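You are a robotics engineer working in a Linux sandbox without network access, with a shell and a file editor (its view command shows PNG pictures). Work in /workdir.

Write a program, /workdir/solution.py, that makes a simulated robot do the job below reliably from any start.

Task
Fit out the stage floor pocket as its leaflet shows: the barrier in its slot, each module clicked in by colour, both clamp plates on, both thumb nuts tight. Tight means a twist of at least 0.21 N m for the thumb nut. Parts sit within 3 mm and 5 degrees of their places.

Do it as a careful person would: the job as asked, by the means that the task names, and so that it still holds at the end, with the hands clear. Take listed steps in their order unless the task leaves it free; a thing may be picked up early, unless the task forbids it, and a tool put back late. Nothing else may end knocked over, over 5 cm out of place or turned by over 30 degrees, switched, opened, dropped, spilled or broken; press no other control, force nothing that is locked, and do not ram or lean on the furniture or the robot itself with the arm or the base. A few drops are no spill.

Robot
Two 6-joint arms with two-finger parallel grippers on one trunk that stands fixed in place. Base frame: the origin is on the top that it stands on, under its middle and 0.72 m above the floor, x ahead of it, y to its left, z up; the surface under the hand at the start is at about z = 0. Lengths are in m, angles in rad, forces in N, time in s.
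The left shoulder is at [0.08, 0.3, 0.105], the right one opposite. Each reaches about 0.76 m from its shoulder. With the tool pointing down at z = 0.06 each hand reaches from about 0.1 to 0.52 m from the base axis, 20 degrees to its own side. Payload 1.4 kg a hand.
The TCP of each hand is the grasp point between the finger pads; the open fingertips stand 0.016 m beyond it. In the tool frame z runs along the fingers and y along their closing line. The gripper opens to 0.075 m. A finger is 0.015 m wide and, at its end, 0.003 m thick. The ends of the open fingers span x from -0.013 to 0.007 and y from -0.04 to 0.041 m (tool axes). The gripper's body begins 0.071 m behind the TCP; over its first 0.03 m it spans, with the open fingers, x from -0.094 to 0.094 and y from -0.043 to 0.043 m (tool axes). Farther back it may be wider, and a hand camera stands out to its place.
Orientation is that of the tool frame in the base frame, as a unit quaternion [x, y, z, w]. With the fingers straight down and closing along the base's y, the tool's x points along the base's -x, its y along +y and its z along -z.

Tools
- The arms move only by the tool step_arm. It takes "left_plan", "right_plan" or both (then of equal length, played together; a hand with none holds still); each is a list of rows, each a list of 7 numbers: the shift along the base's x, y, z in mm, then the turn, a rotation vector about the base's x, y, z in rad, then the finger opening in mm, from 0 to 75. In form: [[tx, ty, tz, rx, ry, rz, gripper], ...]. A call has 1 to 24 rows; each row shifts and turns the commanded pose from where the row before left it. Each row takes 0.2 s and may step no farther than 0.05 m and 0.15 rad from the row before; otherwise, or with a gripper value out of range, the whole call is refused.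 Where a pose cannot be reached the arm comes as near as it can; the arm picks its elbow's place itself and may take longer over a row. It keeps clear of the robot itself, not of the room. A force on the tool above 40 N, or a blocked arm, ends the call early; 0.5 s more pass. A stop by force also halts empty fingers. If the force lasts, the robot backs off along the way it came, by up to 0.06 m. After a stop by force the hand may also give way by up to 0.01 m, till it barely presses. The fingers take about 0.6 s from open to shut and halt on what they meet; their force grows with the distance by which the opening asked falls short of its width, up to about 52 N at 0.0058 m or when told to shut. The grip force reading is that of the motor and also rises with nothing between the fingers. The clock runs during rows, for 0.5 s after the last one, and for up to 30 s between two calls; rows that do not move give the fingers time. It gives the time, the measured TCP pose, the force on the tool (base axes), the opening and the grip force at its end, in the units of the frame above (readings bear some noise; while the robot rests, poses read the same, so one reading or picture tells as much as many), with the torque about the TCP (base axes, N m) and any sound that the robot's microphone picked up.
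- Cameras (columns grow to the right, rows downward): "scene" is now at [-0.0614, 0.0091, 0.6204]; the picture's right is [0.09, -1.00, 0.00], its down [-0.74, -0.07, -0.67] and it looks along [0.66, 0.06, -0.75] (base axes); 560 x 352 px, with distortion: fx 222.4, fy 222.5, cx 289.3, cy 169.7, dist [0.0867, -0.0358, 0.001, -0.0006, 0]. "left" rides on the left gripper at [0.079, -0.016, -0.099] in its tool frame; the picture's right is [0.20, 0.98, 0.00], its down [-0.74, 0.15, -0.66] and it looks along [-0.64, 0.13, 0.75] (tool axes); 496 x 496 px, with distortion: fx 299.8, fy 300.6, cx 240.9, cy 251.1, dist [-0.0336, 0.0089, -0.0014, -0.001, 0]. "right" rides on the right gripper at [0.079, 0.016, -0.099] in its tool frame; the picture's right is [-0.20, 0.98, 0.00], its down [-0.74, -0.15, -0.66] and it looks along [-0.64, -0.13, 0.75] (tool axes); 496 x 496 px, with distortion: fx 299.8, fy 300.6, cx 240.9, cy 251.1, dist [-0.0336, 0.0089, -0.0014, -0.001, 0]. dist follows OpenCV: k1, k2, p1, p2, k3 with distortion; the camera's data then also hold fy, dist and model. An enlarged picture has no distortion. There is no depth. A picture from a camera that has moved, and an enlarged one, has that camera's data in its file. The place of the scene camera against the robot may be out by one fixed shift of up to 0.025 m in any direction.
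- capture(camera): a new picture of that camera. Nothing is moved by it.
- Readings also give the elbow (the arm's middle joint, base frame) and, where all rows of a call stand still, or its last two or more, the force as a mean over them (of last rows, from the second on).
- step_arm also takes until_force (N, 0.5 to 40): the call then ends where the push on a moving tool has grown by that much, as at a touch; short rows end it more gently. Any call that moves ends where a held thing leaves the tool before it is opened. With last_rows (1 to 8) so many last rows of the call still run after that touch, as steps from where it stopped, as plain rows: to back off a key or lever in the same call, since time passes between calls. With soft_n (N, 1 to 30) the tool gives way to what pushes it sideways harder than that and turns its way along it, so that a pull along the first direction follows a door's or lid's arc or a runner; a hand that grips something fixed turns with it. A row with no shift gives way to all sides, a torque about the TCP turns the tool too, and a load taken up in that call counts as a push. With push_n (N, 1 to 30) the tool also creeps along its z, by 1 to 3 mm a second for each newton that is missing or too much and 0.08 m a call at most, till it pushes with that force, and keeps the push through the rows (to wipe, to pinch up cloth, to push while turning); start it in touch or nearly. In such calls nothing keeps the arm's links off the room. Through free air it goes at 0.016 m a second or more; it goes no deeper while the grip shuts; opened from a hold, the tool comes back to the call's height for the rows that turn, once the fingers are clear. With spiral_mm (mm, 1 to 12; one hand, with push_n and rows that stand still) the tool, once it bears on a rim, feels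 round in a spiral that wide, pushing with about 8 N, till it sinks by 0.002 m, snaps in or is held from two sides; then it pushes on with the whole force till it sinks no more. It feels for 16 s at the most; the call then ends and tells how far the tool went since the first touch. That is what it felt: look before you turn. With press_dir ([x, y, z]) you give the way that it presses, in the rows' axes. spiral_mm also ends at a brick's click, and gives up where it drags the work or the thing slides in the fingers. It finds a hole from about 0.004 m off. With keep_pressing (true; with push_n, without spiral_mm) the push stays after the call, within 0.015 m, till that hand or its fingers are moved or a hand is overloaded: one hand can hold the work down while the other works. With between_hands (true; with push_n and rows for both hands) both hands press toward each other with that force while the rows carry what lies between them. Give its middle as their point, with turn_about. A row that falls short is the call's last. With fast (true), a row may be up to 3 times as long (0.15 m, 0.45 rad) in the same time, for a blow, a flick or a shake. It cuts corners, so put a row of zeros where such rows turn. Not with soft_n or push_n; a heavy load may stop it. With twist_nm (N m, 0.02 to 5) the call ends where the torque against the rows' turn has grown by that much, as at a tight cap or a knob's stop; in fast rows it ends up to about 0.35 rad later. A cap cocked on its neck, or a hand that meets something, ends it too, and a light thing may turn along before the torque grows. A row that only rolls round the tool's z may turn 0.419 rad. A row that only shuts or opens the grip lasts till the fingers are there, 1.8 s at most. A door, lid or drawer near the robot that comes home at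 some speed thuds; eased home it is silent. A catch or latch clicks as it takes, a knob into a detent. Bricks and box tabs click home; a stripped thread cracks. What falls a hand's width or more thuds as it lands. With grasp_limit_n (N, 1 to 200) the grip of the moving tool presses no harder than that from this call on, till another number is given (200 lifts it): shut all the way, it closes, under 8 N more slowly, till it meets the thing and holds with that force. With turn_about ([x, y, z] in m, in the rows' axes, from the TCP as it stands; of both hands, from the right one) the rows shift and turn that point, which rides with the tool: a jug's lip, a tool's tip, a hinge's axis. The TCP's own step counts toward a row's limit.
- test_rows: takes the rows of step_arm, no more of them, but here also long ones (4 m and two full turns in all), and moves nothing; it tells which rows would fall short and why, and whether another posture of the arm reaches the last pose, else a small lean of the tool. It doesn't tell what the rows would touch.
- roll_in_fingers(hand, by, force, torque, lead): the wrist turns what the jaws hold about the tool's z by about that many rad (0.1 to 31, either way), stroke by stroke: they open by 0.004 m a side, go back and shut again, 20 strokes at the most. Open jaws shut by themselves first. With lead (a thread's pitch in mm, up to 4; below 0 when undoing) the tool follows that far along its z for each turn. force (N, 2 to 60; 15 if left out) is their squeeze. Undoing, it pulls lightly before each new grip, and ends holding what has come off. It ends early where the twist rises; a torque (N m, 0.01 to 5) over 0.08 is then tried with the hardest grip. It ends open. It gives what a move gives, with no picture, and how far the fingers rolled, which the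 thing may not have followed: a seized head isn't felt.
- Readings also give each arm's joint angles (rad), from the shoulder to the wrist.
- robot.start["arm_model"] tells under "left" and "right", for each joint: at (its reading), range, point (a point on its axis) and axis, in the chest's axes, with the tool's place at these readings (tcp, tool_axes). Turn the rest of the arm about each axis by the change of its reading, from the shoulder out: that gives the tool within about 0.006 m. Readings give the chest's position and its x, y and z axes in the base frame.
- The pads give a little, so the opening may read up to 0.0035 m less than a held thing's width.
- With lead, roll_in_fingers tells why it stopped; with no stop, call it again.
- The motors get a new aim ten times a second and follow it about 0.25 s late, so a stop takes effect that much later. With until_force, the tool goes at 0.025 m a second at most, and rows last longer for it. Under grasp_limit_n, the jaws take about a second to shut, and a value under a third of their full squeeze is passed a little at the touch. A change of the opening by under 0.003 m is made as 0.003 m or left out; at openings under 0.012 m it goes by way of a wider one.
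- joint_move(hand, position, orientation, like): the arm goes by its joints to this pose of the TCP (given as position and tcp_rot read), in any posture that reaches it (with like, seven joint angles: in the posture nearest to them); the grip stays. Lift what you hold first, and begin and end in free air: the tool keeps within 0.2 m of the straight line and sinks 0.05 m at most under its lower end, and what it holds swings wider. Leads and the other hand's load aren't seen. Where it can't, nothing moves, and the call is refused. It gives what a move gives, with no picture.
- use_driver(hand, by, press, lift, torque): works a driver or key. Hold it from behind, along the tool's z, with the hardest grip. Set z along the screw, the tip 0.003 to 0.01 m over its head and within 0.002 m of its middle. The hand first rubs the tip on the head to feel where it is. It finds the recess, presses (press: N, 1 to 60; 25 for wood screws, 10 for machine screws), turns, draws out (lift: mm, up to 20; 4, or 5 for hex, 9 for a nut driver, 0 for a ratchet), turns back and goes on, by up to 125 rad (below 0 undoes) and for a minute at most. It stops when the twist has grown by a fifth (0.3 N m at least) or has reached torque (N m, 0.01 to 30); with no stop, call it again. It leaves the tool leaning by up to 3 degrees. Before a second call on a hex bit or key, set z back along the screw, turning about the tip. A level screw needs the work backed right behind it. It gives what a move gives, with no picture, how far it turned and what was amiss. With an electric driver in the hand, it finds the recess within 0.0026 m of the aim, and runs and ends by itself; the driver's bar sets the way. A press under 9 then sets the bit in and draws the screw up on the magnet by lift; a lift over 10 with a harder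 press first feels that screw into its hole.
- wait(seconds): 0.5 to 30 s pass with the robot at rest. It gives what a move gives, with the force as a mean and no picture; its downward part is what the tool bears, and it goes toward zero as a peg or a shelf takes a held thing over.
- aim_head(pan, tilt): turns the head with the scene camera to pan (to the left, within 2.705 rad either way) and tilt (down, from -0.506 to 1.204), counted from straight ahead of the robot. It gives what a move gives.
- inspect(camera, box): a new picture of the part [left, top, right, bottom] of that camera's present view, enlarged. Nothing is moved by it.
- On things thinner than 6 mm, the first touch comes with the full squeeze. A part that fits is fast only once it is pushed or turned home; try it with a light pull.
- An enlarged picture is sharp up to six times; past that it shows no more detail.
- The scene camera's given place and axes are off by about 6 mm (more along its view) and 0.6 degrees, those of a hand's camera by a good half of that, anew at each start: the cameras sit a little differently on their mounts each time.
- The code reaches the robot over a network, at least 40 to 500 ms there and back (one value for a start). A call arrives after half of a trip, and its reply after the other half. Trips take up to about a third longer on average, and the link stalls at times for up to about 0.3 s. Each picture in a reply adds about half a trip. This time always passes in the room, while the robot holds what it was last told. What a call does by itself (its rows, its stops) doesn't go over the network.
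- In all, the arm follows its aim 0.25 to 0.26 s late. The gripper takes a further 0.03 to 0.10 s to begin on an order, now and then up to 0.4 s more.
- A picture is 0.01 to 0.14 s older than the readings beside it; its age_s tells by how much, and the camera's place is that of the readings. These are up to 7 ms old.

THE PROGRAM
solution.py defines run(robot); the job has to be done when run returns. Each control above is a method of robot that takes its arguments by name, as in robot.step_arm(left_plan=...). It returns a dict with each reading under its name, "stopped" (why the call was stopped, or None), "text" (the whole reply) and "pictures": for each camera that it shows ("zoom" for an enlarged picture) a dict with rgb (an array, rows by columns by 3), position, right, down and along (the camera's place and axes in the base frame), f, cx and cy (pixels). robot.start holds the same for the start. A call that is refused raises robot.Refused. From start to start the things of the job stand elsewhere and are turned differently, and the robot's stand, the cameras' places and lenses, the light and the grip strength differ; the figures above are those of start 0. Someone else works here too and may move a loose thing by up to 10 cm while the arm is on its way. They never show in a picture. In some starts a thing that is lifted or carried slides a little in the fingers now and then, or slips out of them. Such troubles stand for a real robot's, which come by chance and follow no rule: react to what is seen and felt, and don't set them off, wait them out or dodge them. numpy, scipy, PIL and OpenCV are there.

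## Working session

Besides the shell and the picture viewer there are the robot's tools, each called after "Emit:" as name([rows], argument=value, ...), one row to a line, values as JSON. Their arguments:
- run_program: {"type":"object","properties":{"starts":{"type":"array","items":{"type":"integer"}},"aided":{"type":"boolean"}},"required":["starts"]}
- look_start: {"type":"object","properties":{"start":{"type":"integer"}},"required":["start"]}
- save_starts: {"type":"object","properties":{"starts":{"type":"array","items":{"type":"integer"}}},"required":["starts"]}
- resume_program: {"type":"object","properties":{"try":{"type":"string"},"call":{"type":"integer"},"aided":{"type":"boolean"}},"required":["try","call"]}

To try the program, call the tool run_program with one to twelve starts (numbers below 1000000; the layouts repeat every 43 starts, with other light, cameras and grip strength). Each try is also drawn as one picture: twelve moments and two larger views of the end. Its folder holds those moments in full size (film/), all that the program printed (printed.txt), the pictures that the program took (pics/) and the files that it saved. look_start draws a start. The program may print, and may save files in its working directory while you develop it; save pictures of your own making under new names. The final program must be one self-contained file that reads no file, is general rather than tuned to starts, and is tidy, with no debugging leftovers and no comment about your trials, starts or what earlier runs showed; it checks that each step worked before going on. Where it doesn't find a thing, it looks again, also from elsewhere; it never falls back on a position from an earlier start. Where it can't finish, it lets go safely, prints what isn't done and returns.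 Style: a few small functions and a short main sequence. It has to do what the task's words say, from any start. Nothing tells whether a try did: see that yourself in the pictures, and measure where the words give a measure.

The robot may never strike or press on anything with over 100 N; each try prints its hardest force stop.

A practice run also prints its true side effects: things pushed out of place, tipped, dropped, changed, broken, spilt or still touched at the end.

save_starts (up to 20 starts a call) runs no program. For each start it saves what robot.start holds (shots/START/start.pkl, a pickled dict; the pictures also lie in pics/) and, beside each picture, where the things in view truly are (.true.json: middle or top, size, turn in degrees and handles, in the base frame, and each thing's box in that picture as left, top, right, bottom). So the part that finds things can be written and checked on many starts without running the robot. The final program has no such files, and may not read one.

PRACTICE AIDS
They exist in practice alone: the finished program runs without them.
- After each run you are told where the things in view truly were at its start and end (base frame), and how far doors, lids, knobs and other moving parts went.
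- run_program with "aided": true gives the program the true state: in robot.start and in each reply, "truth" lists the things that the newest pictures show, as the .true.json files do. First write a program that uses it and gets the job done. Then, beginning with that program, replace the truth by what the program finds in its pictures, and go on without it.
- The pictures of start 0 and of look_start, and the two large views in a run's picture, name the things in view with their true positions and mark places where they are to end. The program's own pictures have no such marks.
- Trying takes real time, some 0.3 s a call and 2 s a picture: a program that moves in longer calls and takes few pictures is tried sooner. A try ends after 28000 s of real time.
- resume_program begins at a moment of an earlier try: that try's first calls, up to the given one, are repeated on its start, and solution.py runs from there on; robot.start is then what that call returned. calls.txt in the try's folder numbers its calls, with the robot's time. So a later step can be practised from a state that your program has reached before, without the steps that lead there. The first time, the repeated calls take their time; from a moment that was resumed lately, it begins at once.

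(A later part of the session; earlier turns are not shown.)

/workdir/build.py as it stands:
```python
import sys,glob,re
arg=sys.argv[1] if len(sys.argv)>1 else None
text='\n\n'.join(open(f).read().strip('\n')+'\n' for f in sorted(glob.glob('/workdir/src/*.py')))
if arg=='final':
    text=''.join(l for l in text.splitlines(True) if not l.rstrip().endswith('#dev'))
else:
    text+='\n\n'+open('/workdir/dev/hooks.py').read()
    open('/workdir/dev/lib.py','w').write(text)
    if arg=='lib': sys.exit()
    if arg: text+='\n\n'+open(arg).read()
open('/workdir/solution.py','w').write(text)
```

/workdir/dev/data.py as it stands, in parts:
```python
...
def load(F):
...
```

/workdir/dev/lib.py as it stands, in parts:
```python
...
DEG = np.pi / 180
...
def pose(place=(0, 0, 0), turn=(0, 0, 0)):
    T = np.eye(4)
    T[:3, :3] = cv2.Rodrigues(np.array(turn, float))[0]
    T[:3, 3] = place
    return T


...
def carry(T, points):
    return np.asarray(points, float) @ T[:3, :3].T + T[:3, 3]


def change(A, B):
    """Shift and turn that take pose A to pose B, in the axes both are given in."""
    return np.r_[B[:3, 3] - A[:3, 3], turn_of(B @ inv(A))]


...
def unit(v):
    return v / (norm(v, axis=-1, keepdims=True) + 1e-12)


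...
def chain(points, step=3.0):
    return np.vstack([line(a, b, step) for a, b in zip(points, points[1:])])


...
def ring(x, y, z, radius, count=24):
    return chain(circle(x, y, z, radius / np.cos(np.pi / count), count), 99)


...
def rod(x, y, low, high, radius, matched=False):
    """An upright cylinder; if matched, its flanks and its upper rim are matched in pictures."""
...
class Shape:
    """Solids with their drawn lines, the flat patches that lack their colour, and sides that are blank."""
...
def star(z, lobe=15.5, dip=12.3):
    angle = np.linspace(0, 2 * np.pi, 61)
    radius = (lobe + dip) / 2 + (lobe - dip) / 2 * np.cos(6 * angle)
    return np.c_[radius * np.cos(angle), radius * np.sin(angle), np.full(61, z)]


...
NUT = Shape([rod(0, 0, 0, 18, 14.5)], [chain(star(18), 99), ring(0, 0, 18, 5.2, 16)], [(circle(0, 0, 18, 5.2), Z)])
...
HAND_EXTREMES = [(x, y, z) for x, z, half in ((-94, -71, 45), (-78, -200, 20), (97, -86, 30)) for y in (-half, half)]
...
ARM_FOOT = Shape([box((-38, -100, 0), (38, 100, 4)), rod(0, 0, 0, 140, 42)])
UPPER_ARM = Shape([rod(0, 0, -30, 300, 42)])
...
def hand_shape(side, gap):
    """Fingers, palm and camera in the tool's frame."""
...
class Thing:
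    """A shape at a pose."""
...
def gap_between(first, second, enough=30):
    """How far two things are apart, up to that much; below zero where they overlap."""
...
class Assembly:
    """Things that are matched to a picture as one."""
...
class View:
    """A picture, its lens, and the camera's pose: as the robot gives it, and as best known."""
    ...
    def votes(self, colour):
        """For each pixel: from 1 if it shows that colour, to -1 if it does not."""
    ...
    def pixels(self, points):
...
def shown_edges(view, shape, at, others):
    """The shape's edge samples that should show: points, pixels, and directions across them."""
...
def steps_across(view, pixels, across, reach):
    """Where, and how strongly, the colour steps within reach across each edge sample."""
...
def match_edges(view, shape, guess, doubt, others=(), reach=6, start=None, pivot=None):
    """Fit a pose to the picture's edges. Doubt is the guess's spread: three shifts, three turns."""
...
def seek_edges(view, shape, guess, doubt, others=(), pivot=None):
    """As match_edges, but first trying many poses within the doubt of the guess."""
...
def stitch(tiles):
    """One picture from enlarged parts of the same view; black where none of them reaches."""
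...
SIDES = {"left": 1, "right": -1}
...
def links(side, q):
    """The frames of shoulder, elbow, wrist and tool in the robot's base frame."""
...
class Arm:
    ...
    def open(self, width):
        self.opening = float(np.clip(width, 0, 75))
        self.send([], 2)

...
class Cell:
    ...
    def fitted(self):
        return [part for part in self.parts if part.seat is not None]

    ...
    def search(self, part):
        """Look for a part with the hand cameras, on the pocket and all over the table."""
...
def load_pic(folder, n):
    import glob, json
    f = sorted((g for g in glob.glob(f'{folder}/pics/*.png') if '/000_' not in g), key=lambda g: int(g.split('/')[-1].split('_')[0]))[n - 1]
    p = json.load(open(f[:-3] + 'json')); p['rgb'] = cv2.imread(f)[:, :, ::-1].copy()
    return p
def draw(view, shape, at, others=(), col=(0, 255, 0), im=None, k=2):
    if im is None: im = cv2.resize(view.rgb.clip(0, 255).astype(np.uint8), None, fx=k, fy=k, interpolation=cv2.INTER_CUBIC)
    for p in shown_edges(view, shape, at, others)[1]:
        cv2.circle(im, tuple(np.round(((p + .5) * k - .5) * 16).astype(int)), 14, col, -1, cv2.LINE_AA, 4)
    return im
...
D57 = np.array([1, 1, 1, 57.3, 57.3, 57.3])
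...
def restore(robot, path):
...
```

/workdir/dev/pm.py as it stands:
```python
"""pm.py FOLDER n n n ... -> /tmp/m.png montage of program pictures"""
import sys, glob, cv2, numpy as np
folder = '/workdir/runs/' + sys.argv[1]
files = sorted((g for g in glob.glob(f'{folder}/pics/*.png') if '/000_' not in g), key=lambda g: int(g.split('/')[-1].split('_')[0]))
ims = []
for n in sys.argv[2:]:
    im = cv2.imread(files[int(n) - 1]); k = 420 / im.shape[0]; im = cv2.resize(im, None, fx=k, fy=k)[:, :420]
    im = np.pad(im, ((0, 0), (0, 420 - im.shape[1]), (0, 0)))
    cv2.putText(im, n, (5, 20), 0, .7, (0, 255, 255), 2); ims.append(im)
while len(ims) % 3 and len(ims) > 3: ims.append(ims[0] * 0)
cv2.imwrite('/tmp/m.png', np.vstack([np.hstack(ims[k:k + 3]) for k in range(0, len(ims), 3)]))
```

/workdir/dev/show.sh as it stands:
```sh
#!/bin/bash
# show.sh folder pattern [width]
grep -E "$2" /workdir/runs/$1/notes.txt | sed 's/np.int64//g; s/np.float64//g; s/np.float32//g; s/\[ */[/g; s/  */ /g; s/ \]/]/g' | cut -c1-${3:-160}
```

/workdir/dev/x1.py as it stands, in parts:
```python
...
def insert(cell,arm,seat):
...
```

View /tmp/m.png

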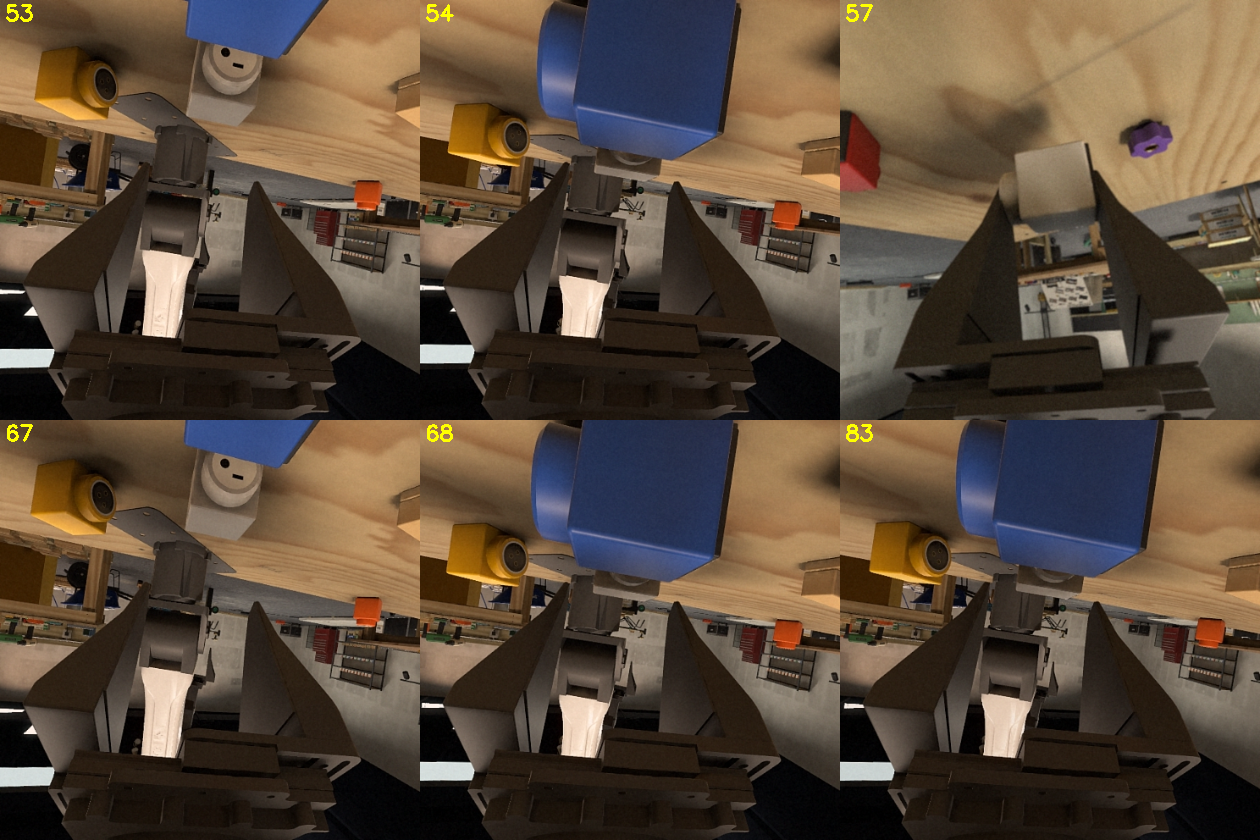

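View /workdir/runs/019_start9/film.png

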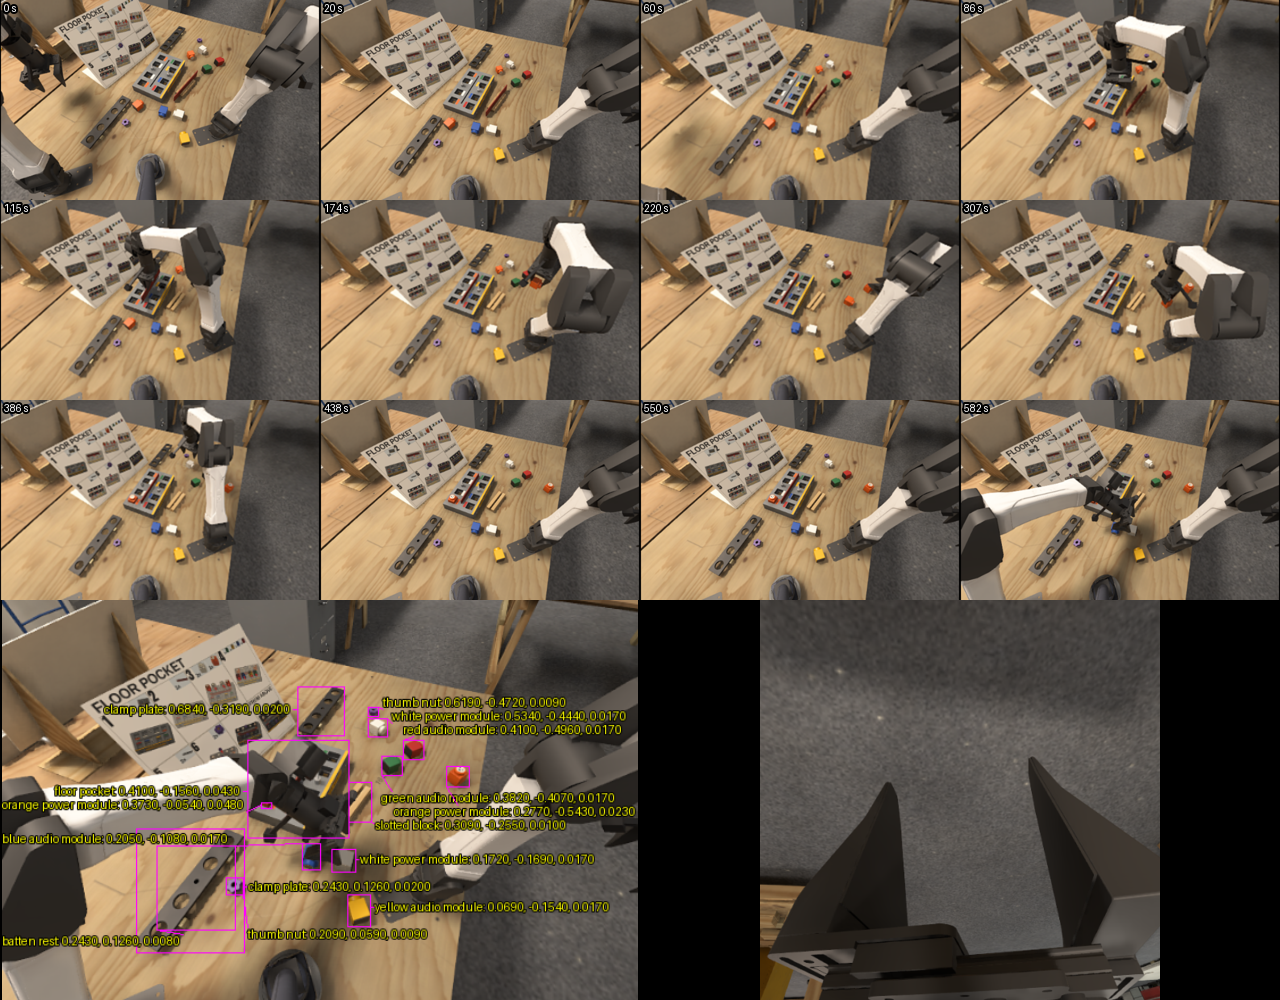

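```bash
cd /workdir && python3 build.py lib >/dev/null; cat > dev/t20.py <<'EOF'
import sys, pickle; sys.path.insert(0, '/workdir/dev')
from lib import *
import glob
for f in sorted(glob.glob('/workdir/runs/01[5-9]*/log.pkl')):
    L = pickle.load(open(f, 'rb'))
    for e in L:
        if e[0] == 'call' and 'reach' in e[7]:
            _, name, start, aim, q, n, opt, text, _ = e
            side = SIDES[name]; T = links(side, q)[-1]
            print(f.split('/')[3], name, 'aim', aim, 'q', q, 'tcp', (T[:3, 3] - (60, 300 * side, 0)).round(), re.search(r'\((row.*)\)', text)[1][:60])
EOF
python3 dev/t20.py; grep -n "test_rows" runs/019_start9/calls.txt | sed -n '95,112p' | cut -c1-220; dev/show.sh 019_start12 "." 200 | awk '($1>=355 && $1<380) || ($1>=535 && $1<570) || ($1>=750 && $1<770)' | grep -v " found\|head view"
```

```text
017_start0 left aim [0.29 0.46 1.31 1.36 1.35 1.9 ] q [0.27 0.45 1.1  1.52 1.32 1.87] tcp [ 371. -187.  183.] row 7: joint 4 at its end (1 is at the shoulder); short by 0
017_start0 left aim [ 0.48  0.58  1.    1.5   1.37 -1.08] q [ 0.46  0.55  0.99  1.52  1.34 -0.9 ] tcp [ 351. -179.  151.] row 13: joint 4 at its end (1 is at the shoulder); short by 
017_start3 right aim [0.78 0.61 1.14 1.51 1.71 1.77] q [0.78 0.61 1.15 1.5  1.72 1.77] tcp [274. 296.  91.] row 2: joint 4 at its end (1 is at the shoulder); short by 0
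017_start3 right aim [0.77 0.61 1.14 1.51 1.71 1.77] q [0.77 0.61 1.14 1.51 1.71 1.77] tcp [275. 295.  93.] row 2: joint 4 at its end (1 is at the shoulder); short by 0
019_start1 left aim [0.05 0.45 1.35 1.42 1.36 1.65] q [-0.04  0.22  1.5   1.52  1.44  0.92] tcp [281. -46. 154.] row 23: joint 4 at its end (1 is at the shoulder); short by 
019_start12 right aim [ 1.06 -0.48  2.57  0.89  1.38 -0.72] q [ 1.07 -0.49  2.53  0.94  1.37 -0.74] tcp [ 68. 132.  35.] row 4: the arm would meet the robot's body; short by 0.005 m
019_start12 right aim [ 1.06 -0.49  2.57  0.89  1.35 -0.74] q [ 1.07 -0.49  2.53  0.93  1.37 -0.74] tcp [ 68. 133.  35.] row 1: the arm would meet the robot's body; short by 0.007 m
019_start9 right aim [-0.46 -0.58  2.64  0.56  1.69  0.1 ] q [-0.44 -0.57  2.58  0.64  1.73  0.17] tcp [ 171. -101.   45.] row 2: the arm would meet the robot's body; short by 0.003 m
019_start9 right aim [-0.43 -0.48  2.71  0.44  1.68  0.13] q [-0.46 -0.57  2.59  0.63  1.7   0.13] tcp [ 173. -102.   45.] row 1: the arm would meet the robot's body; short by 0.008 m
019_start9 right aim [-0.46 -0.62  2.38  0.86  1.7   0.13] q [-0.46 -0.58  2.59  0.63  1.7   0.13] tcp [ 173. -102.   45.] row 1: the arm would meet the robot's body; short by 0.014 m
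203:203 240.2 s test_rows
204:204 240.4 s test_rows
205:205 240.6 s test_rows
206:206 240.8 s test_rows
207:207 241.1 s test_rows
208:208 241.2 s test_rows
209:209 241.5 s test_rows
210:210 241.7 s test_rows
211:211 241.8 s test_rows
214:214 245.7 s test_rows
224:224 260.4 s test_rows
225:225 260.5 s test_rows
226:226 260.7 s test_rows
227:227 260.9 s test_rows
228:228 261.1 s test_rows
229:229 261.2 s test_rows
230:230 261.4 s test_rows
231:231 261.6 s test_rows
359 p80 518s plan red module 145 1:131:0.1+1.3 0:81:2.0+2.0 0:8:1.4+0.3
360 p80 518s route right 20 900 0
363 p81 529s pocket right 0.91834563 199 [-0.12 1.1 -6.75 0.77 -0.04 -0.09]
363 p81 529s detect 0.9386005 [0.96]
363 p81 529s spot red module 0.9386005 0.90944666 172 [-0.15 1.49 -1.47 -0.03 -0.07 1.37]
365 p82 532s detect 0.8942304 [0.89]
365 p82 532s spot red module 0.8942304 0.84431136 167 [1.09 0.19 -0.36 0.19 0.05 -0.71]
366 p82 534s reply right None ["right hand out of reach, approached as far as the arm can: row 4 (row 4: the arm would meet the robot's body; short by 0.005 m and 0.0 rad)"]
366 p82 534s at grip [0.5 -0.18 3.83 -0.07 -0.54 0.2]
367 p82 535s reply right None ["right hand out of reach, approached as far as the arm can: row 1 (row 1: the arm would meet the robot's body; short by 0.007 m and 0.0 rad)"]
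368 p82 537s closed 45.10 46.00 58.80 [0.22 -0.14 3.74 -0.04 -0.51 -0.34]
370 p83 539s grasp red module 0.83827204 0.92794704 142 45.10 [-0.45 0.58 0.27 0.09 -0.05 0.] [-0.25 0.7 -0.38 0.86 1.81 0.32]
373 p83 539s route right 20 900 120
376 p84 546s grasp red module 0.8095547 0.9230769 142 45.10 [0.02 0.01 0.04 0.01 -0. 0.] [0.24 0.03 -0.64 0.96 2.7 0.6]
377 p84 549s laid [2.3 -0.4 3.72 -0.28 -1.09 0.34]
544 p108 753s plan yellow module 41 0:48:0.7+1.7 1:12:1.2+0.7
545 p108 753s route left 20 900 0
548 p109 761s detect 0.7775065 [0.78]
548 p109 761s spot yellow module 0.7775065 0.8776978 139 [0.06 -2.62 -1.08 -1.15 -1.3 0.01]
550 p110 764s detect 0.73733145 [0.73]
550 p110 764s spot yellow module 0.73733145 0.79562044 137 [0.85 2.36 0.9 0.06 -0.95 0.35]
551 p110 766s at grip [0.13 -1.29 6.82 -1.39 -0.04 0.78]
552 p110 767s TROUBLE something is in the way of the yellow module
750 p141 1006s route right 20 900 120
752 p142 1010s pocket right 0.83055407 503 [-1.26 1.08 -1.15 -0.57 0.1 0.34]
752 p142 1010s grasp dark plate 0.9290431 0.9236963 190 46.90 [-0.02 -0.01 0.01 -0.01 0.08 -0.01] [-0. -0.01 -0.02 -0.19 0.12 0.06]
752 p142 1010s sight [-1.9 45.3 113. 0.4 0. -179.6] true [-1. 45. 118. -0. 1.]
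754 p143 1012s pocket right 0.78048867 487 [-0.97 -0.89 0.49 0.28 -0.23 0.08]
754 p143 1012s grasp dark plate 0.9208626 0.921688 190 46.90 [-0.03 -0.01 0.01 -0.01 -0.01 -0.01] [-0.04 -0.02 0. -0.25 -0.02 0.07]
754 p143 1012s sight [-1.1 46.5 84.9 -1.6 1.2 179.8] true [-1. 47. 90. -0. 1.]
756 p144 1015s pocket right 0.78385156 480 [0.58 -0.6 1.16 0.22 -0.02 -0.08]
756 p144 1015s sight [2.3 45.4 85.2 -0.5 1.1 -180.] true [3. 45. 90. -0. 1.]
756 p144 1015s putt 0 [2.32 -0.61 -0.8] 3.20
758 p144 1018s reply right stopped in row 3 (right hand): the force on the tool passed its limit at 40 N (the readings are from after the stop); the commanded pose is now the measured one ['stopped in
759 p145 1018s pocket right 0.78301084 469 [1.6 0.76 -0.33 0.12 0.15 -0.24]
759 p145 1018s sight [-4.9 44.6 85.4 -2.6 0.1 -180.] true [-4. 44. 90. -0. 2.]
759 p145 1018s putt 1 [-4.89 -1.44 -0.63] 3.20
762 p146 1022s pocket right 0.7491527 433 [-1.68 -1.12 -0.63 -0.54 0.18 0.05]
762 p146 1022s sight [0.3 46.5 63.4 0.9 -1.4 -180.] true [1. 47. 69. -0. 1.]
762 p146 1022s putt 2 [0.26 0.49 -22.59] 2.50
764 p147 1025s pocket right 0.77947956 505 [-0.48 0.64 0.88 0.16 -0.26 0.13]
764 p147 1025s sight [0.2 46.7 59.2 -0.3 -0.1 180.] true [1. 47. 64. -0. 0.]
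768 p148 1030s pocket right 0.8586762 559 [0.87 0.79 0.19 0. 0.06 -0.2]
768 p148 1030s seated dark plate 0.8461811 0.854279 148 [0.15 -0.39 -0.7 -0.02 0.03 0.13] 0.96
768 p148 1030s DONE dark plate [0. 46. 64. -0. 0.]
768 p148 1030s CHECKPOINT 10
768 p148 1030s plan dark plate 8 0:13:0.3+2.5
769 p148 1030s route right 20 900 0
```

```bash
cd /workdir && for f in 015_start0 017_start0 019_start1 019_start3 019_start9 019_start12; do echo "== $f"; awk '/ putt /{n=$5; s=s" "$5":"; line=$0; sub(/.*\[/,"",line); sub(/\].*/,"",line); split(line,a," "); s=s sprintf("(%.0f,%.0f,%.1f)",a[1],a[2],a[3])} /DONE|TROUBLE/{if(s!="")print $5,$6,s; s=""}' runs/$f/notes.txt | cut -c1-250; done
```

```text
== 015_start0
red barrier  0:(-2,0,-0.7) 1:(-2,0,-0.6) 2:(-2,0,-0.6) 3:(-2,0,-0.8) 4:(-2,-0,-0.8) 5:(-3,-2,-0.8) 6:(-3,1,-18.9)
orange module  0:(0,0,-10.6)
white module  0:(-1,-1,-7.0)
white module  0:(-2,-0,-6.4)
orange module  0:(-0,-0,-7.0)
red module  0:(-0,-1,-6.7)
blue module  0:(-0,1,-6.8)
yellow module  0:(-0,-0,-9.1)
green module  0:(-1,0,-6.9)
dark plate  0:(0,-1,-14.1)
the dark  0:(1,-1,-14.3)
the dark  0:(-2,-1,0.4) 1:(-2,-2,-13.8)
the dark  0:(-2,-1,-8.6)
the dark  0:(-2,-1,-9.4)
the dark  0:(-2,-2,-9.8)
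dark plate  0:(-1,-1,-11.4)
== 017_start0
orange module  0:(0,0,-10.2)
== 019_start1
red barrier  0:(0,-0,-0.3) 1:(-0,0,-19.2)
orange module  0:(1,-0,-6.6)
white module  0:(0,-0,-6.2)
white module  0:(-1,0,-7.5)
orange module  0:(1,-1,-5.0)
red module  0:(0,-3,-3.7) 1:(-0,-2,-9.4)
blue module  0:(1,-3,1.5) 1:(1,-2,1.4) 2:(1,-2,1.4) 3:(1,-2,1.4) 4:(1,-1,1.4) 5:(1,1,-6.8)
yellow module  0:(-1,-1,-8.1)
green module  0:(-1,-0,-6.3)
the dark  0:(1,1,6.9) 1:(1,1,6.8) 2:(1,1,6.8) 3:(1,2,6.8) 4:(1,2,6.9) 5:(1,2,6.8) 6:(-8,2,6.9) 7:(20,-2,6.2) 8:(2,2,0.0) 9:(-2,3,0.3) 10:(8,-2,-0.7) 11:(-2,0,-8.8)
== 019_start3
red barrier  0:(-3,-2,-0.5) 1:(-1,9,-0.1) 2:(-0,2,-0.4) 3:(4,-1,-13.6)
orange module  0:(-2,-3,0.7) 1:(4,6,0.8) 2:(3,6,0.7) 3:(3,6,0.8) 4:(3,5,0.7) 5:(2,5,0.7) 6:(-0,0,-8.3)
white module  0:(-1,-2,1.5) 1:(-0,6,0.9) 2:(-1,-0,-9.4)
white module  0:(-0,-0,-6.5)
orange module  0:(-0,-0,-6.3)
red module  0:(-1,-1,-6.5)
blue module  0:(-0,-0,-6.8)
yellow module  0:(1,-1,-6.2)
green module  0:(1,-3,-0.6) 1:(0,0,-9.6)
dark plate  0:(-1,-1,-14.5)
dark plate  0:(2,-2,0.2) 1:(1,-0,-11.7)
purple nut  0:(-1,-0,-11.1)
the purple  0:(1,1,1.6) 1:(-8,-5,2.1) 2:(-8,-3,2.0) 3:(-6,-2,1.8) 4:(1,4,1.6) 5:(-4,-2,1.7) 6:(-2,1,1.4) 7:(-2,1,1.7) 8:(-2,1,1.6) 9:(6,9,1.3) 10:(-13,-23,-8.9)
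== 019_start9
red barrier  0:(1,-2,-0.5) 1:(-4,1,-10.2)
orange module  0:(0,-0,-6.8)
== 019_start12
red barrier  0:(3,-0,-0.2) 1:(-3,1,-18.9)
orange module  0:(-0,-0,-7.3)
white module  0:(-0,-0,-9.3)
white module  0:(-0,-0,-5.6)
orange module  0:(1,-2,0.7) 1:(-2,4,0.2) 2:(0,0,-8.9)
red module  0:(0,-0,-9.4)
blue module  0:(-1,0,-6.8)
yellow module  0:(1,1,-6.7)
green module  0:(0,0,-8.2)
dark plate  0:(2,-1,-0.8) 1:(-5,-1,-0.6) 2:(0,0,-22.6)
dark plate  0:(-1,-1,-13.6)
purple nut  0:(-2,-1,-11.0)
purple nut  0:(1,-1,-8.9)
```

```bash
cd /workdir && cat > dev/t21.py <<'EOF'
import sys, pickle; sys.path.insert(0, '/workdir/dev')
from lib import *
for side, q in (-1, [1.07,-0.49,2.53,0.94,1.37,-0.74]), (-1, [-0.44,-0.57,2.58,0.64,1.73,0.17]), (-1, [-0.46,-0.57,2.59,0.63,1.7,0.13]):
    sh, el, wr, T = links(side, np.array(q))
    hand = Thing(hand_shape(side, 60), T)
    print([round(gap_between(hand, t, 150)) for t in (Thing(ARM_FOOT, pose((60, 300*side, 0))), Thing(UPPER_ARM, sh))], (wr[:3,3]-(60,300*side,0)).round(), T[:3,2], (carry(T,(-44,0,-166))-(60,300*side,0)).round())
EOF
python3 dev/t21.py; python3 dev/pm.py 019_start12 109 110 143; dev/show.sh 019_start12 "." 200 | awk '($1>=552 && $1<672)' | grep "plan\|at grip\|laid\|closed"
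```

```text
[20, 11] [ 68. 124. 281.] [-0.1   0.23 -0.97] [ 74. 135. 207.]
[17, -4] [113. -53. 277.] [ 0.35 -0.34 -0.87] [145. -68. 212.]
[15, -5] [111. -55. 275.] [ 0.36 -0.32 -0.87] [143. -71. 209.]
582 p110 780s plan yellow module 92 0:130:0.0+1.1 0:81:1.7+1.8 1:18:1.2+0.9
589 p112 794s at grip [-0.74 -1.2 -1.26 -0.48 0.27 -0.08]
590 p112 795s closed 45.30 46.00 58.90 [-0.53 -0.89 -1.56 -0.36 0.17 -0.07]
596 p114 803s laid [-2.39 -1.9 -0.45 -0.36 0.54 0.38]
615 p114 816s plan yellow module 46 0:48:0.8+1.7 1:18:1.2+0.9
622 p116 828s at grip [-0.54 -2.58 5.06 -1.46 -0.89 0.55]
624 p116 831s closed 33.10 34.00 59.10 [0.08 0.02 4.46 -1.28 -0.97 0.79]
633 p118 845s laid [-0.16 0.12 -2.33 -0.07 0.08 0.41]
636 p118 849s plan yellow module 6 1:13:0.0+0.9
649 p120 873s at grip [1.37 0.29 -3.77 -0.17 -0.57 0.17]
650 p120 874s closed 33.10 34.00 59.20 [1.16 0.17 -4.49 -0.35 -0.45 0.13]
670 p124 900s plan green module 112 1:123:0.0+1.1 1:81:1.7+1.7 1:2:1.1+1.1
```

View /tmp/m.png

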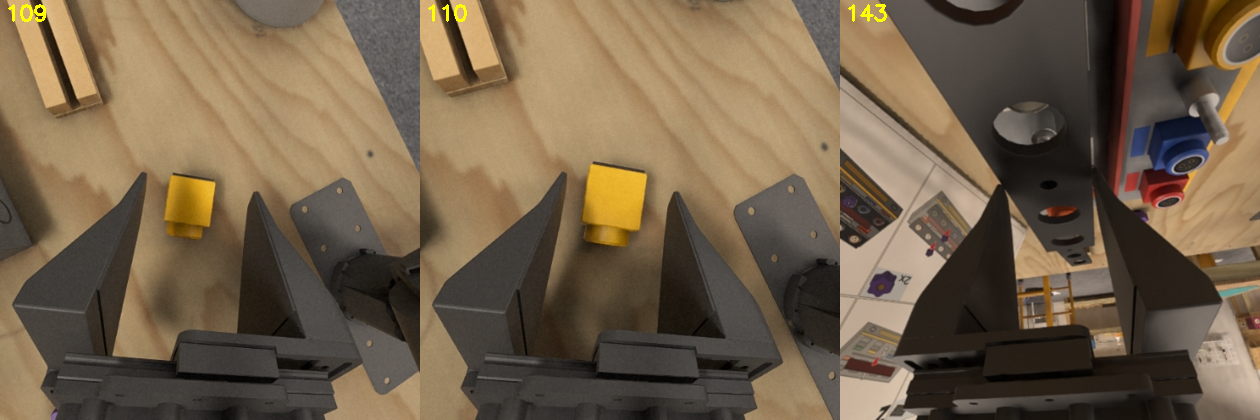

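```bash
cd /workdir
ls runs/019_start3 runs/019_start1 | tr '\n' ' '; python3 - <<'EOF'
import sys, pickle; sys.path.insert(0, '/workdir/dev')
from lib import *
out=[]
for f,a,b in ('019_start3',188,193),('019_start1',166,172):
    tiles=[]
    for n in range(a-1,b+1):
        p=load_pic('/workdir/runs/'+f,n)
        if p['f']>500: tiles.append(p)
    im=stitch(tiles)['rgb']; print(im.shape, len(tiles)); h,w=im.shape[:2]
    out.append(cv2.resize(im[h//2-260:h//2+60, w//2-220:w//2+220],None,fx=1.6,fy=1.6,interpolation=cv2.INTER_CUBIC))
cv2.imwrite('/tmp/m.png',np.hstack(out)[:,:,::-1])
L=pickle.load(open('/workdir/runs/019_start3/log.pkl','rb'))
T=[e[-1] for e in L if e[0]=='view' and e[-1]][-1]
print([t for t in T if 'nut' in t['name']][:1])
EOF
```

```text
runs/019_start1: calls.txt cp_0.pkl cp_1.pkl cp_2.pkl cp_3.pkl cp_4.pkl cp_5.pkl cp_6.pkl cp_7.pkl cp_8.pkl cp_9.pkl film film.png log.pkl notes.txt ov_0.pkl ov_5.pkl pics printed.txt solution.py  runs/019_start3: calls.txt cp_0.pkl cp_1.pkl cp_10.pkl cp_11.pkl cp_12.pkl cp_2.pkl cp_3.pkl cp_4.pkl cp_5.pkl cp_6.pkl cp_7.pkl cp_8.pkl cp_9.pkl cp_onstud.pkl film film.png log.pkl notes.txt ov_0.pkl ov_5.pkl pics printed.txt solution.py (593, 1368, 3) 6
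(769, 881, 3) 5
[{'name': 'thumb nut', 'centre': [0.43, -0.003, 0.076], 'size': [0.031, 0.031, 0.018], 'yaw': 102.0, 'tilt': 0, 'foot_top_z': [0.067, 0.085]}]
```

View /tmp/m.png

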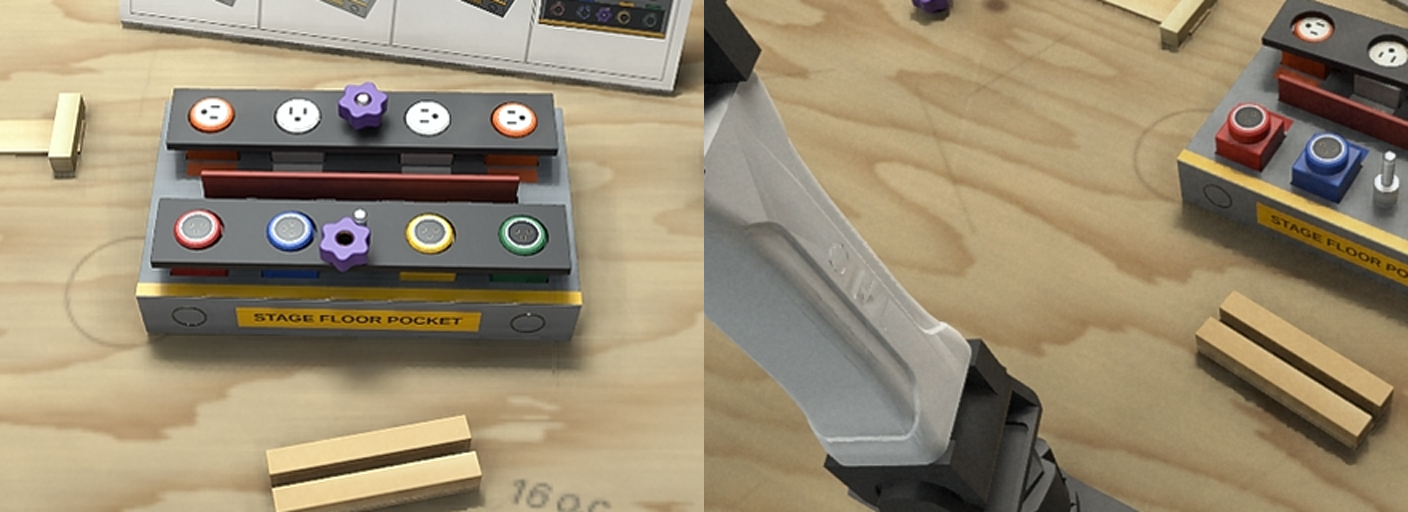

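```bash
cd /workdir && python3 - <<'EOF'
import sys, pickle; sys.path.insert(0, '/workdir/dev')
from lib import *
out=[]
for f,ns in ('019_start3',(162,163,169,170,171,185)),('019_start9',(57,)),('019_start12',(157,158,163)):
    for n in ns:
        v=View(load_pic('/workdir/runs/'+f,n)); m=(v.votes('purple')>0.5).astype(np.uint8)
        k,lab,st,c=cv2.connectedComponentsWithStats(m)
        if k<2: continue
        j=1+st[1:,4].argmax(); im=cv2.getRectSubPix(load_pic('/workdir/runs/'+f,n)['rgb'],(100,100),tuple(map(float,c[j])))
        out.append(cv2.resize(im,None,fx=2.6,fy=2.6,interpolation=cv2.INTER_CUBIC))
out=(out+[out[0]*0]*10)[:10]
cv2.imwrite('/tmp/m.png',np.vstack([np.hstack(out[:5]),np.hstack(out[5:])])[:,:,::-1])
EOF
for s in 3 12; do dev/show.sh 019_start$s "grasp purple|sight .* true|putt" 170 | tail -42 | grep -A2 "grasp purple" | grep -v "^--" | head -16; done
```

```text
729 p164 1218s grasp purple nut 0.82666665 0.85714287 75 29.70 [-0.23 -0.38 0.87 0.02 1.15 0.01] [0.18 -0.33 0.67 -0.51 2.65 -0.09]
732 p165 1223s grasp purple nut 0.8442269 0.8375839 74 29.70 [0.04 0. 0.05 0. 0.04 0.] [1.33 -0.15 -1.16 0.05 1.64 0.43]
732 p165 1223s sight [-4.6 45.1 113.5 1.1 0.8 29.2] true [-4. 45. 122. 29. 1.]
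734 p166 1226s grasp purple nut 0.82142985 0.83055806 74 29.70 [0.03 -0. 0.05 0. 0.04 0.] [0.64 -0.06 -0.46 0.04 1.1 0.19]
734 p166 1226s sight [-1.4 44.8 95.6 -0.2 0.8 30.] true [-1. 45. 105. 30. 0.]
736 p167 1229s sight [-0.6 45.7 74.9 -0.6 0.2 30.1] true [0. 46. 84. 30. 0.]
897 p171 1566s grasp purple nut 0.7817085 0.8648649 76 29.90 [0.34 0.36 0.97 -0.01 0.39 0.01] [-0.02 0.09 1.64 1.23 2.61 0.03]
900 p172 1572s grasp purple nut 0.8338688 0.8648649 75 29.90 [0.03 -0. 0.03 -0. 0.01 0.] [-0.78 -0.33 1.17 0.85 2.16 -0.1]
900 p172 1572s sight [10.1 -44.8 108.9 -0.8 -1.1 30.7] true [8.8 -43.9 117. 30. 2.]
902 p173 1575s grasp purple nut 0.86566275 0.88 75 29.90 [0.06 0.01 0.04 -0. -0. 0.] [-0.67 -0.33 1.03 1.32 2.06 0.08]
902 p173 1575s sight [-0.5 -42.1 96.7 0.3 -0.1 29.7] true [-1.3 -41. 105. 29. 2.]
904 p174 1579s sight [0.9 -45.2 87.6 0.4 0.3 29.7] true [-0.2 -44. 95. 29. 2.]
807 p159 1087s grasp purple nut 0.89327323 0.8666667 72 30.10 [-0.79 -0.63 -0.22 0.12 -0.13 -0.07] [-0.72 -0.7 -0.42 1.01 2.08 -0.19]
810 p160 1092s grasp purple nut 0.8270147 0.8918919 72 30.10 [0.02 -0.03 0.03 0. -0. -0.] [-1.01 0.02 1.07 0.65 1.91 -0.12]
810 p160 1092s sight [-3.6 50.3 114. 1.7 -1.1 31.] true [-2. 51. 123. 30. 1.]
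812 p161 1094s grasp purple nut 0.8411317 0.88540405 72 30.10 [0.01 -0.02 0.02 0. -0. -0.] [-1.26 0.03 1.34 0.68 1.86 -0.25]
812 p161 1094s sight [-2.3 47.1 97.6 -0.3 0.2 30.8] true [0. 48. 106. 30. 2.]
814 p162 1096s sight [-1.9 45. 75. -0.5 0.8 29.6] true [0. 46. 84. 29. 0.]
1082 p166 1504s grasp purple nut 0.90789473 0.93421054 76 30.10 [0.05 0.37 -0.05 0.01 -0.28 -0.05] [-1.54 0.05 1.58 -0.02 -1.68 -0.66]
1086 p167 1512s grasp purple nut 0.71216255 0.8085711 75 29.90 [0. 0.02 0. -0. -0.01 -0.] [0.39 -0.16 -0.33 0.84 3.09 -0.82]
1086 p167 1512s sight [1.1 -43.7 112. -0.7 0.3 149.9] true [-0. -43. 120. 31. 1.]
1088 p168 1514s grasp purple nut 0.7869307 0.84194267 74 29.90 [-0.02 0.03 -0.02 -0. -0.01 -0.] [0.3 -0.06 -0.25 0.84 2.95 -0.8]
1088 p168 1514s sight [1.6 -44.9 88.6 -1.7 0.9 149.7] true [-0. -44. 97. 30. 1.]
1090 p169 1517s sight [0.8 -47.1 77.1 -0.2 0.8 149.8] true [-0. -46. 85. 31. 0.]
```

View /tmp/m.png

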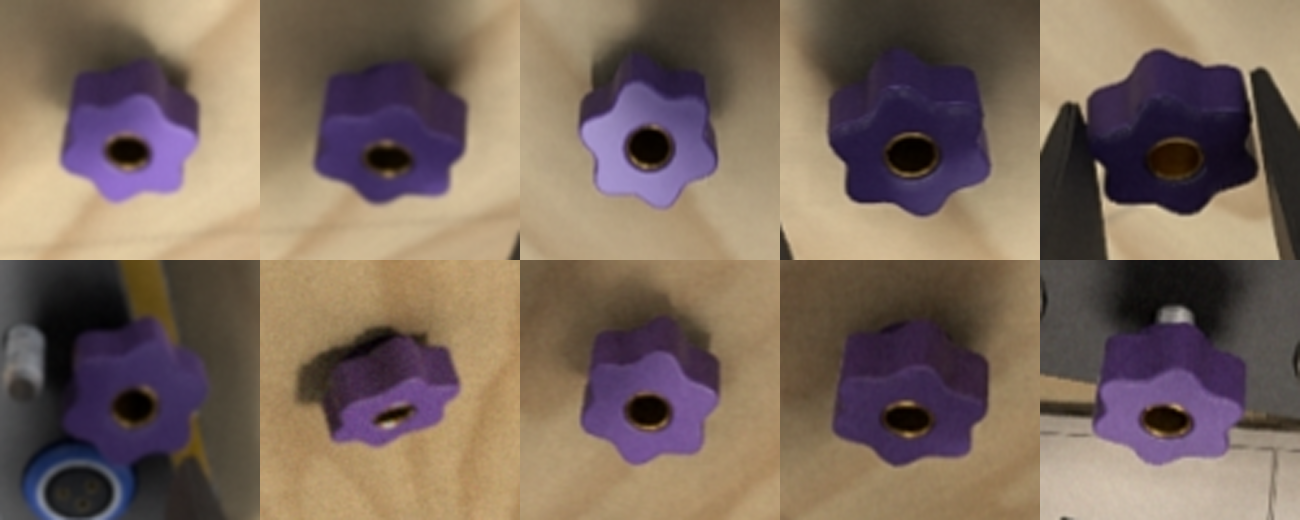

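```bash
cd /workdir && cat > dev/t22.py <<'EOF'
import sys, pickle; sys.path.insert(0, '/workdir/dev')
from lib import *
class R:
    start=None; Refused=Exception
def views(folder, cp, ns):
    cell = restore(R(), f'/workdir/runs/{folder}/cp_{cp}.pkl')
    L = pickle.load(open(f'/workdir/runs/{folder}/log.pkl', 'rb'))
    for e in L:
        if e[0] == 'view' and e[2] in ns:
            arm = cell.arms[e[1] == 'right']; d = e[3]
            v = View(load_pic(f'/workdir/runs/{folder}', e[2])); v.at = d['tool'] @ d['mount']; v.tint = arm.tint
            body = Thing(Shape(hand_shape(arm.side, round(d['gap'])).solids[:-1]), d['tool'])
            f = seek_edges(v, Assembly([cell.pocket] + cell.fitted()), np.eye(4), (2,2,2,.01,.01,.01), [body], v.at[:3, 3])
            v.at = inv(f.at) @ v.at; body.at = inv(f.at) @ body.at
            yield v, body, e[4]
if __name__ == '__main__':
  D = []
  for folder, cp, ns, y in ('019_start12', 11, (162, 163), 46), ('019_start12', 12, (169, 170), -46), ('019_start3', 11, (167, 168), 46):
    for v, body, T in views(folder, cp, ns):
        t = min((t for t in T if 'nut' in t['name']), key=lambda t: -t['centre'][2])
        P = [t for t in T if 'floor pocket' == t['name']]
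        D.append((v, body, pose((0, y, t['centre'][2] * 1000 - 9), (t['yaw'] + 90) * DEG * Z)))
  for lobe, dip, low in (15.5, 12.3, None), (15.5, 12.3, 7.5), (15.2, 12.3, 7.5), (15.2, 12, 7.5), (15.0, 12.3, 7.5), (15.2, 12.6, 7.5), (15.2, 12.3, 6.5), (15.2, 12.3, 8.5), (15.2, 12.3, 5.5):
    S = Shape([rod(0, 0, low or 0, 18, 12.5)], [chain(star(18, lobe, dip), 99), ring(0, 0, 18, 5.2, 16)] + ([chain(star(low, lobe, dip), 99)] if low else []))
    out = []
    for v, body, at in D:
        f = max((seek_edges(v, S, at @ pose(turn=k * 30 * DEG * Z), (1.5, 1.5, 1.5, .02, .02, .1), [body]) for k in (0, 1)), key=lambda m: m.support)
        d = carry(f.at, 14 * Z) - carry(at, 14 * Z); ray = unit(at[:3, 3] - v.at[:3, 3])
        out.append((f.support, f.count, d @ ray, norm(d - ray * (d @ ray))))
    out = np.array(out); print(lobe, dip, low, out[:, :2].mean(0), out[:, 2], out[:, 3])
for side, q in (-1, [1.07,-0.49,2.53,0.94,1.37,-0.74]), (-1, [-0.44,-0.57,2.58,0.64,1.73,0.17]):
    T = links(side, np.array(q))[-1]; print(norm((carry(T, HAND_EXTREMES) - (60, 300 * side, 0))[:, :2], axis=1))
EOF
python3 dev/t22.py
```

```text
15.5 12.3 None [ 0.9  75.67] [ 0.68  1.41  4.04  0.07  0.37 -1.08] [1.06 0.43 0.83 0.77 0.34 0.85]
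15.5 12.3 7.5 [  0.81 112.83] [-1.56 -2.4  -2.28 -1.28 -4.91 -1.6 ] [1.49 0.85 0.51 0.96 0.87 0.9 ]
15.2 12.3 7.5 [  0.81 113.  ] [-2.59 -3.72 -3.61 -2.93 -6.14 -3.17] [1.57 0.94 0.61 1.02 0.99 0.99]
15.2 12 7.5 [  0.81 112.17] [-3.63 -4.04 -4.02 -3.77 -6.16 -3.7 ] [1.66 0.97 0.58 1.14 1.01 1.04]
15.0 12.3 7.5 [  0.81 112.83] [-3.27 -4.4  -4.46 -3.85 -6.97 -4.06] [1.64 0.98 0.67 1.06 1.09 1.06]
15.2 12.6 7.5 [  0.79 113.17] [-2.18 -3.35 -3.33 -2.04 -5.44 -2.48] [1.54 0.9  0.58 0.94 0.95 0.94]
15.2 12.3 6.5 [  0.78 115.67] [-0.91  0.21 -1.87 -1.03 -1.82 -1.56] [1.16 0.51 0.17 0.79 0.52 0.77]
15.2 12.3 8.5 [  0.75 111.5 ] [-4.13 -4.21 -6.35 -4.02 -6.44 -5.07] [1.78 0.99 0.99 1.14 1.49 1.27]
15.2 12.3 5.5 [  0.75 115.83] [-0.55  3.02  1.89  0.67  2.75 -1.85] [1.15 0.38 0.52 0.57 0.39 0.87]
[235.54 192.32 185.85 161.14 131.64  71.77]
[246.33 257.83 169.88 178.66  72.17  92.28]
```

```bash
cd /workdir && cat > dev/t23.py <<'EOF'
import sys; sys.path.insert(0, '/workdir/dev')
from t22 import *
D = []
for folder, cp, ns, y in ('019_start12', 11, (162, 163), 46), ('019_start12', 12, (169, 170), -46), ('019_start3', 11, (167, 168), 46):
    for v, body, T in views(folder, cp, ns):
        t = min((t for t in T if 'nut' in t['name']), key=lambda t: -t['centre'][2])
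        at = pose((0, y, t['centre'][2] * 1000 - 9), (t['yaw'] + 90) * DEG * Z)
        at = max((seek_edges(v, NUT, at @ pose(turn=k * 30 * DEG * Z), (.7, .7, .3, .005, .005, .1), [body]) for k in (0, 1)), key=lambda m: m.support).at
        D.append((v, body, at))
def shape(lobe, dip, low, third, ringr):
    a = np.linspace(0, 2 * np.pi, 61); r = (lobe + dip) / 2 + (lobe - dip) / 2 * np.cos(6 * a) - third * (1 - np.cos(12 * a)) / 2
    st = lambda z: chain(np.c_[r * np.cos(a), r * np.sin(a), np.full(61, z)], 99)
    return Shape([rod(0, 0, low, 18, 12.8)], [st(18), ring(0, 0, 18, ringr, 16), st(low)])
def score(p):
    S = shape(*p); tot = []
    for v, body, at in D:
        at = match_edges(v, S, at, (.3, .3, .3, .003, .003, .05), [body], 2).at
        pts, px, ac = shown_edges(v, S, at, [body]); place, st = steps_across(v, px, ac, 3)
        tot.append((st * np.exp(-0.5 * (place / .6) ** 2)).max(1).mean())
    return np.mean(tot)
p = np.array([15.5, 12.3, 7, 0, 5.2]); best = score(p)
for step in .5, .25, .25, .12:
    for k in range(5):
        for s in 1, -1:
            while True:
                q = p.copy(); q[k] += s * step; sc = score(q)
                if sc <= best: break
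                p, best = q, sc
    print(p, best)
S = shape(*p); ims = []
for v, body, at in D:
    f = seek_edges(v, S, at, (1.5, 1.5, 1.5, .02, .02, .1), [body]); print(f.support, change(at, f.at) * D57)
    c = v.pixels(carry(at, 12 * Z)); im = draw(v, S, f.at, [body], k=4); ims.append(cv2.getRectSubPix(im, (400, 400), tuple(map(float, c * 4))))
cv2.imwrite('/tmp/m.png', np.vstack([np.hstack(ims[:3]), np.hstack(ims[3:])])[:, :, ::-1])
EOF
python3 dev/t23.py
```

```text
[235.54 192.32 185.85 161.14 131.64  71.77]
[246.33 257.83 169.88 178.66  72.17  92.28]
[15.5 12.3  6.5  0.   5.2] 0.5640601279156966
[15.5  12.05  6.5   0.    5.2 ] 0.5775893141113198
[15.5  12.05  6.5   0.    5.2 ] 0.5775893141113198
[15.5  12.05  6.5   0.    5.2 ] 0.5775893141113198
0.8684108 [-0.29 -0.16  0.24 -1.03  1.2  -2.05]
0.8504905 [ 0.29  0.65 -0.49  0.17 -0.54 -1.04]
0.74593896 [ 1.83 -1.52  1.73 -0.61 -1.79  0.44]
0.8826494 [ 0.16  0.01  0.36 -0.08  0.46  0.48]
0.7858056 [-1.52 -1.11  0.93 -0.85  0.8  -1.75]
0.68907994 [ 0.3  -0.29  0.48  0.58 -0.75 -0.41]
```

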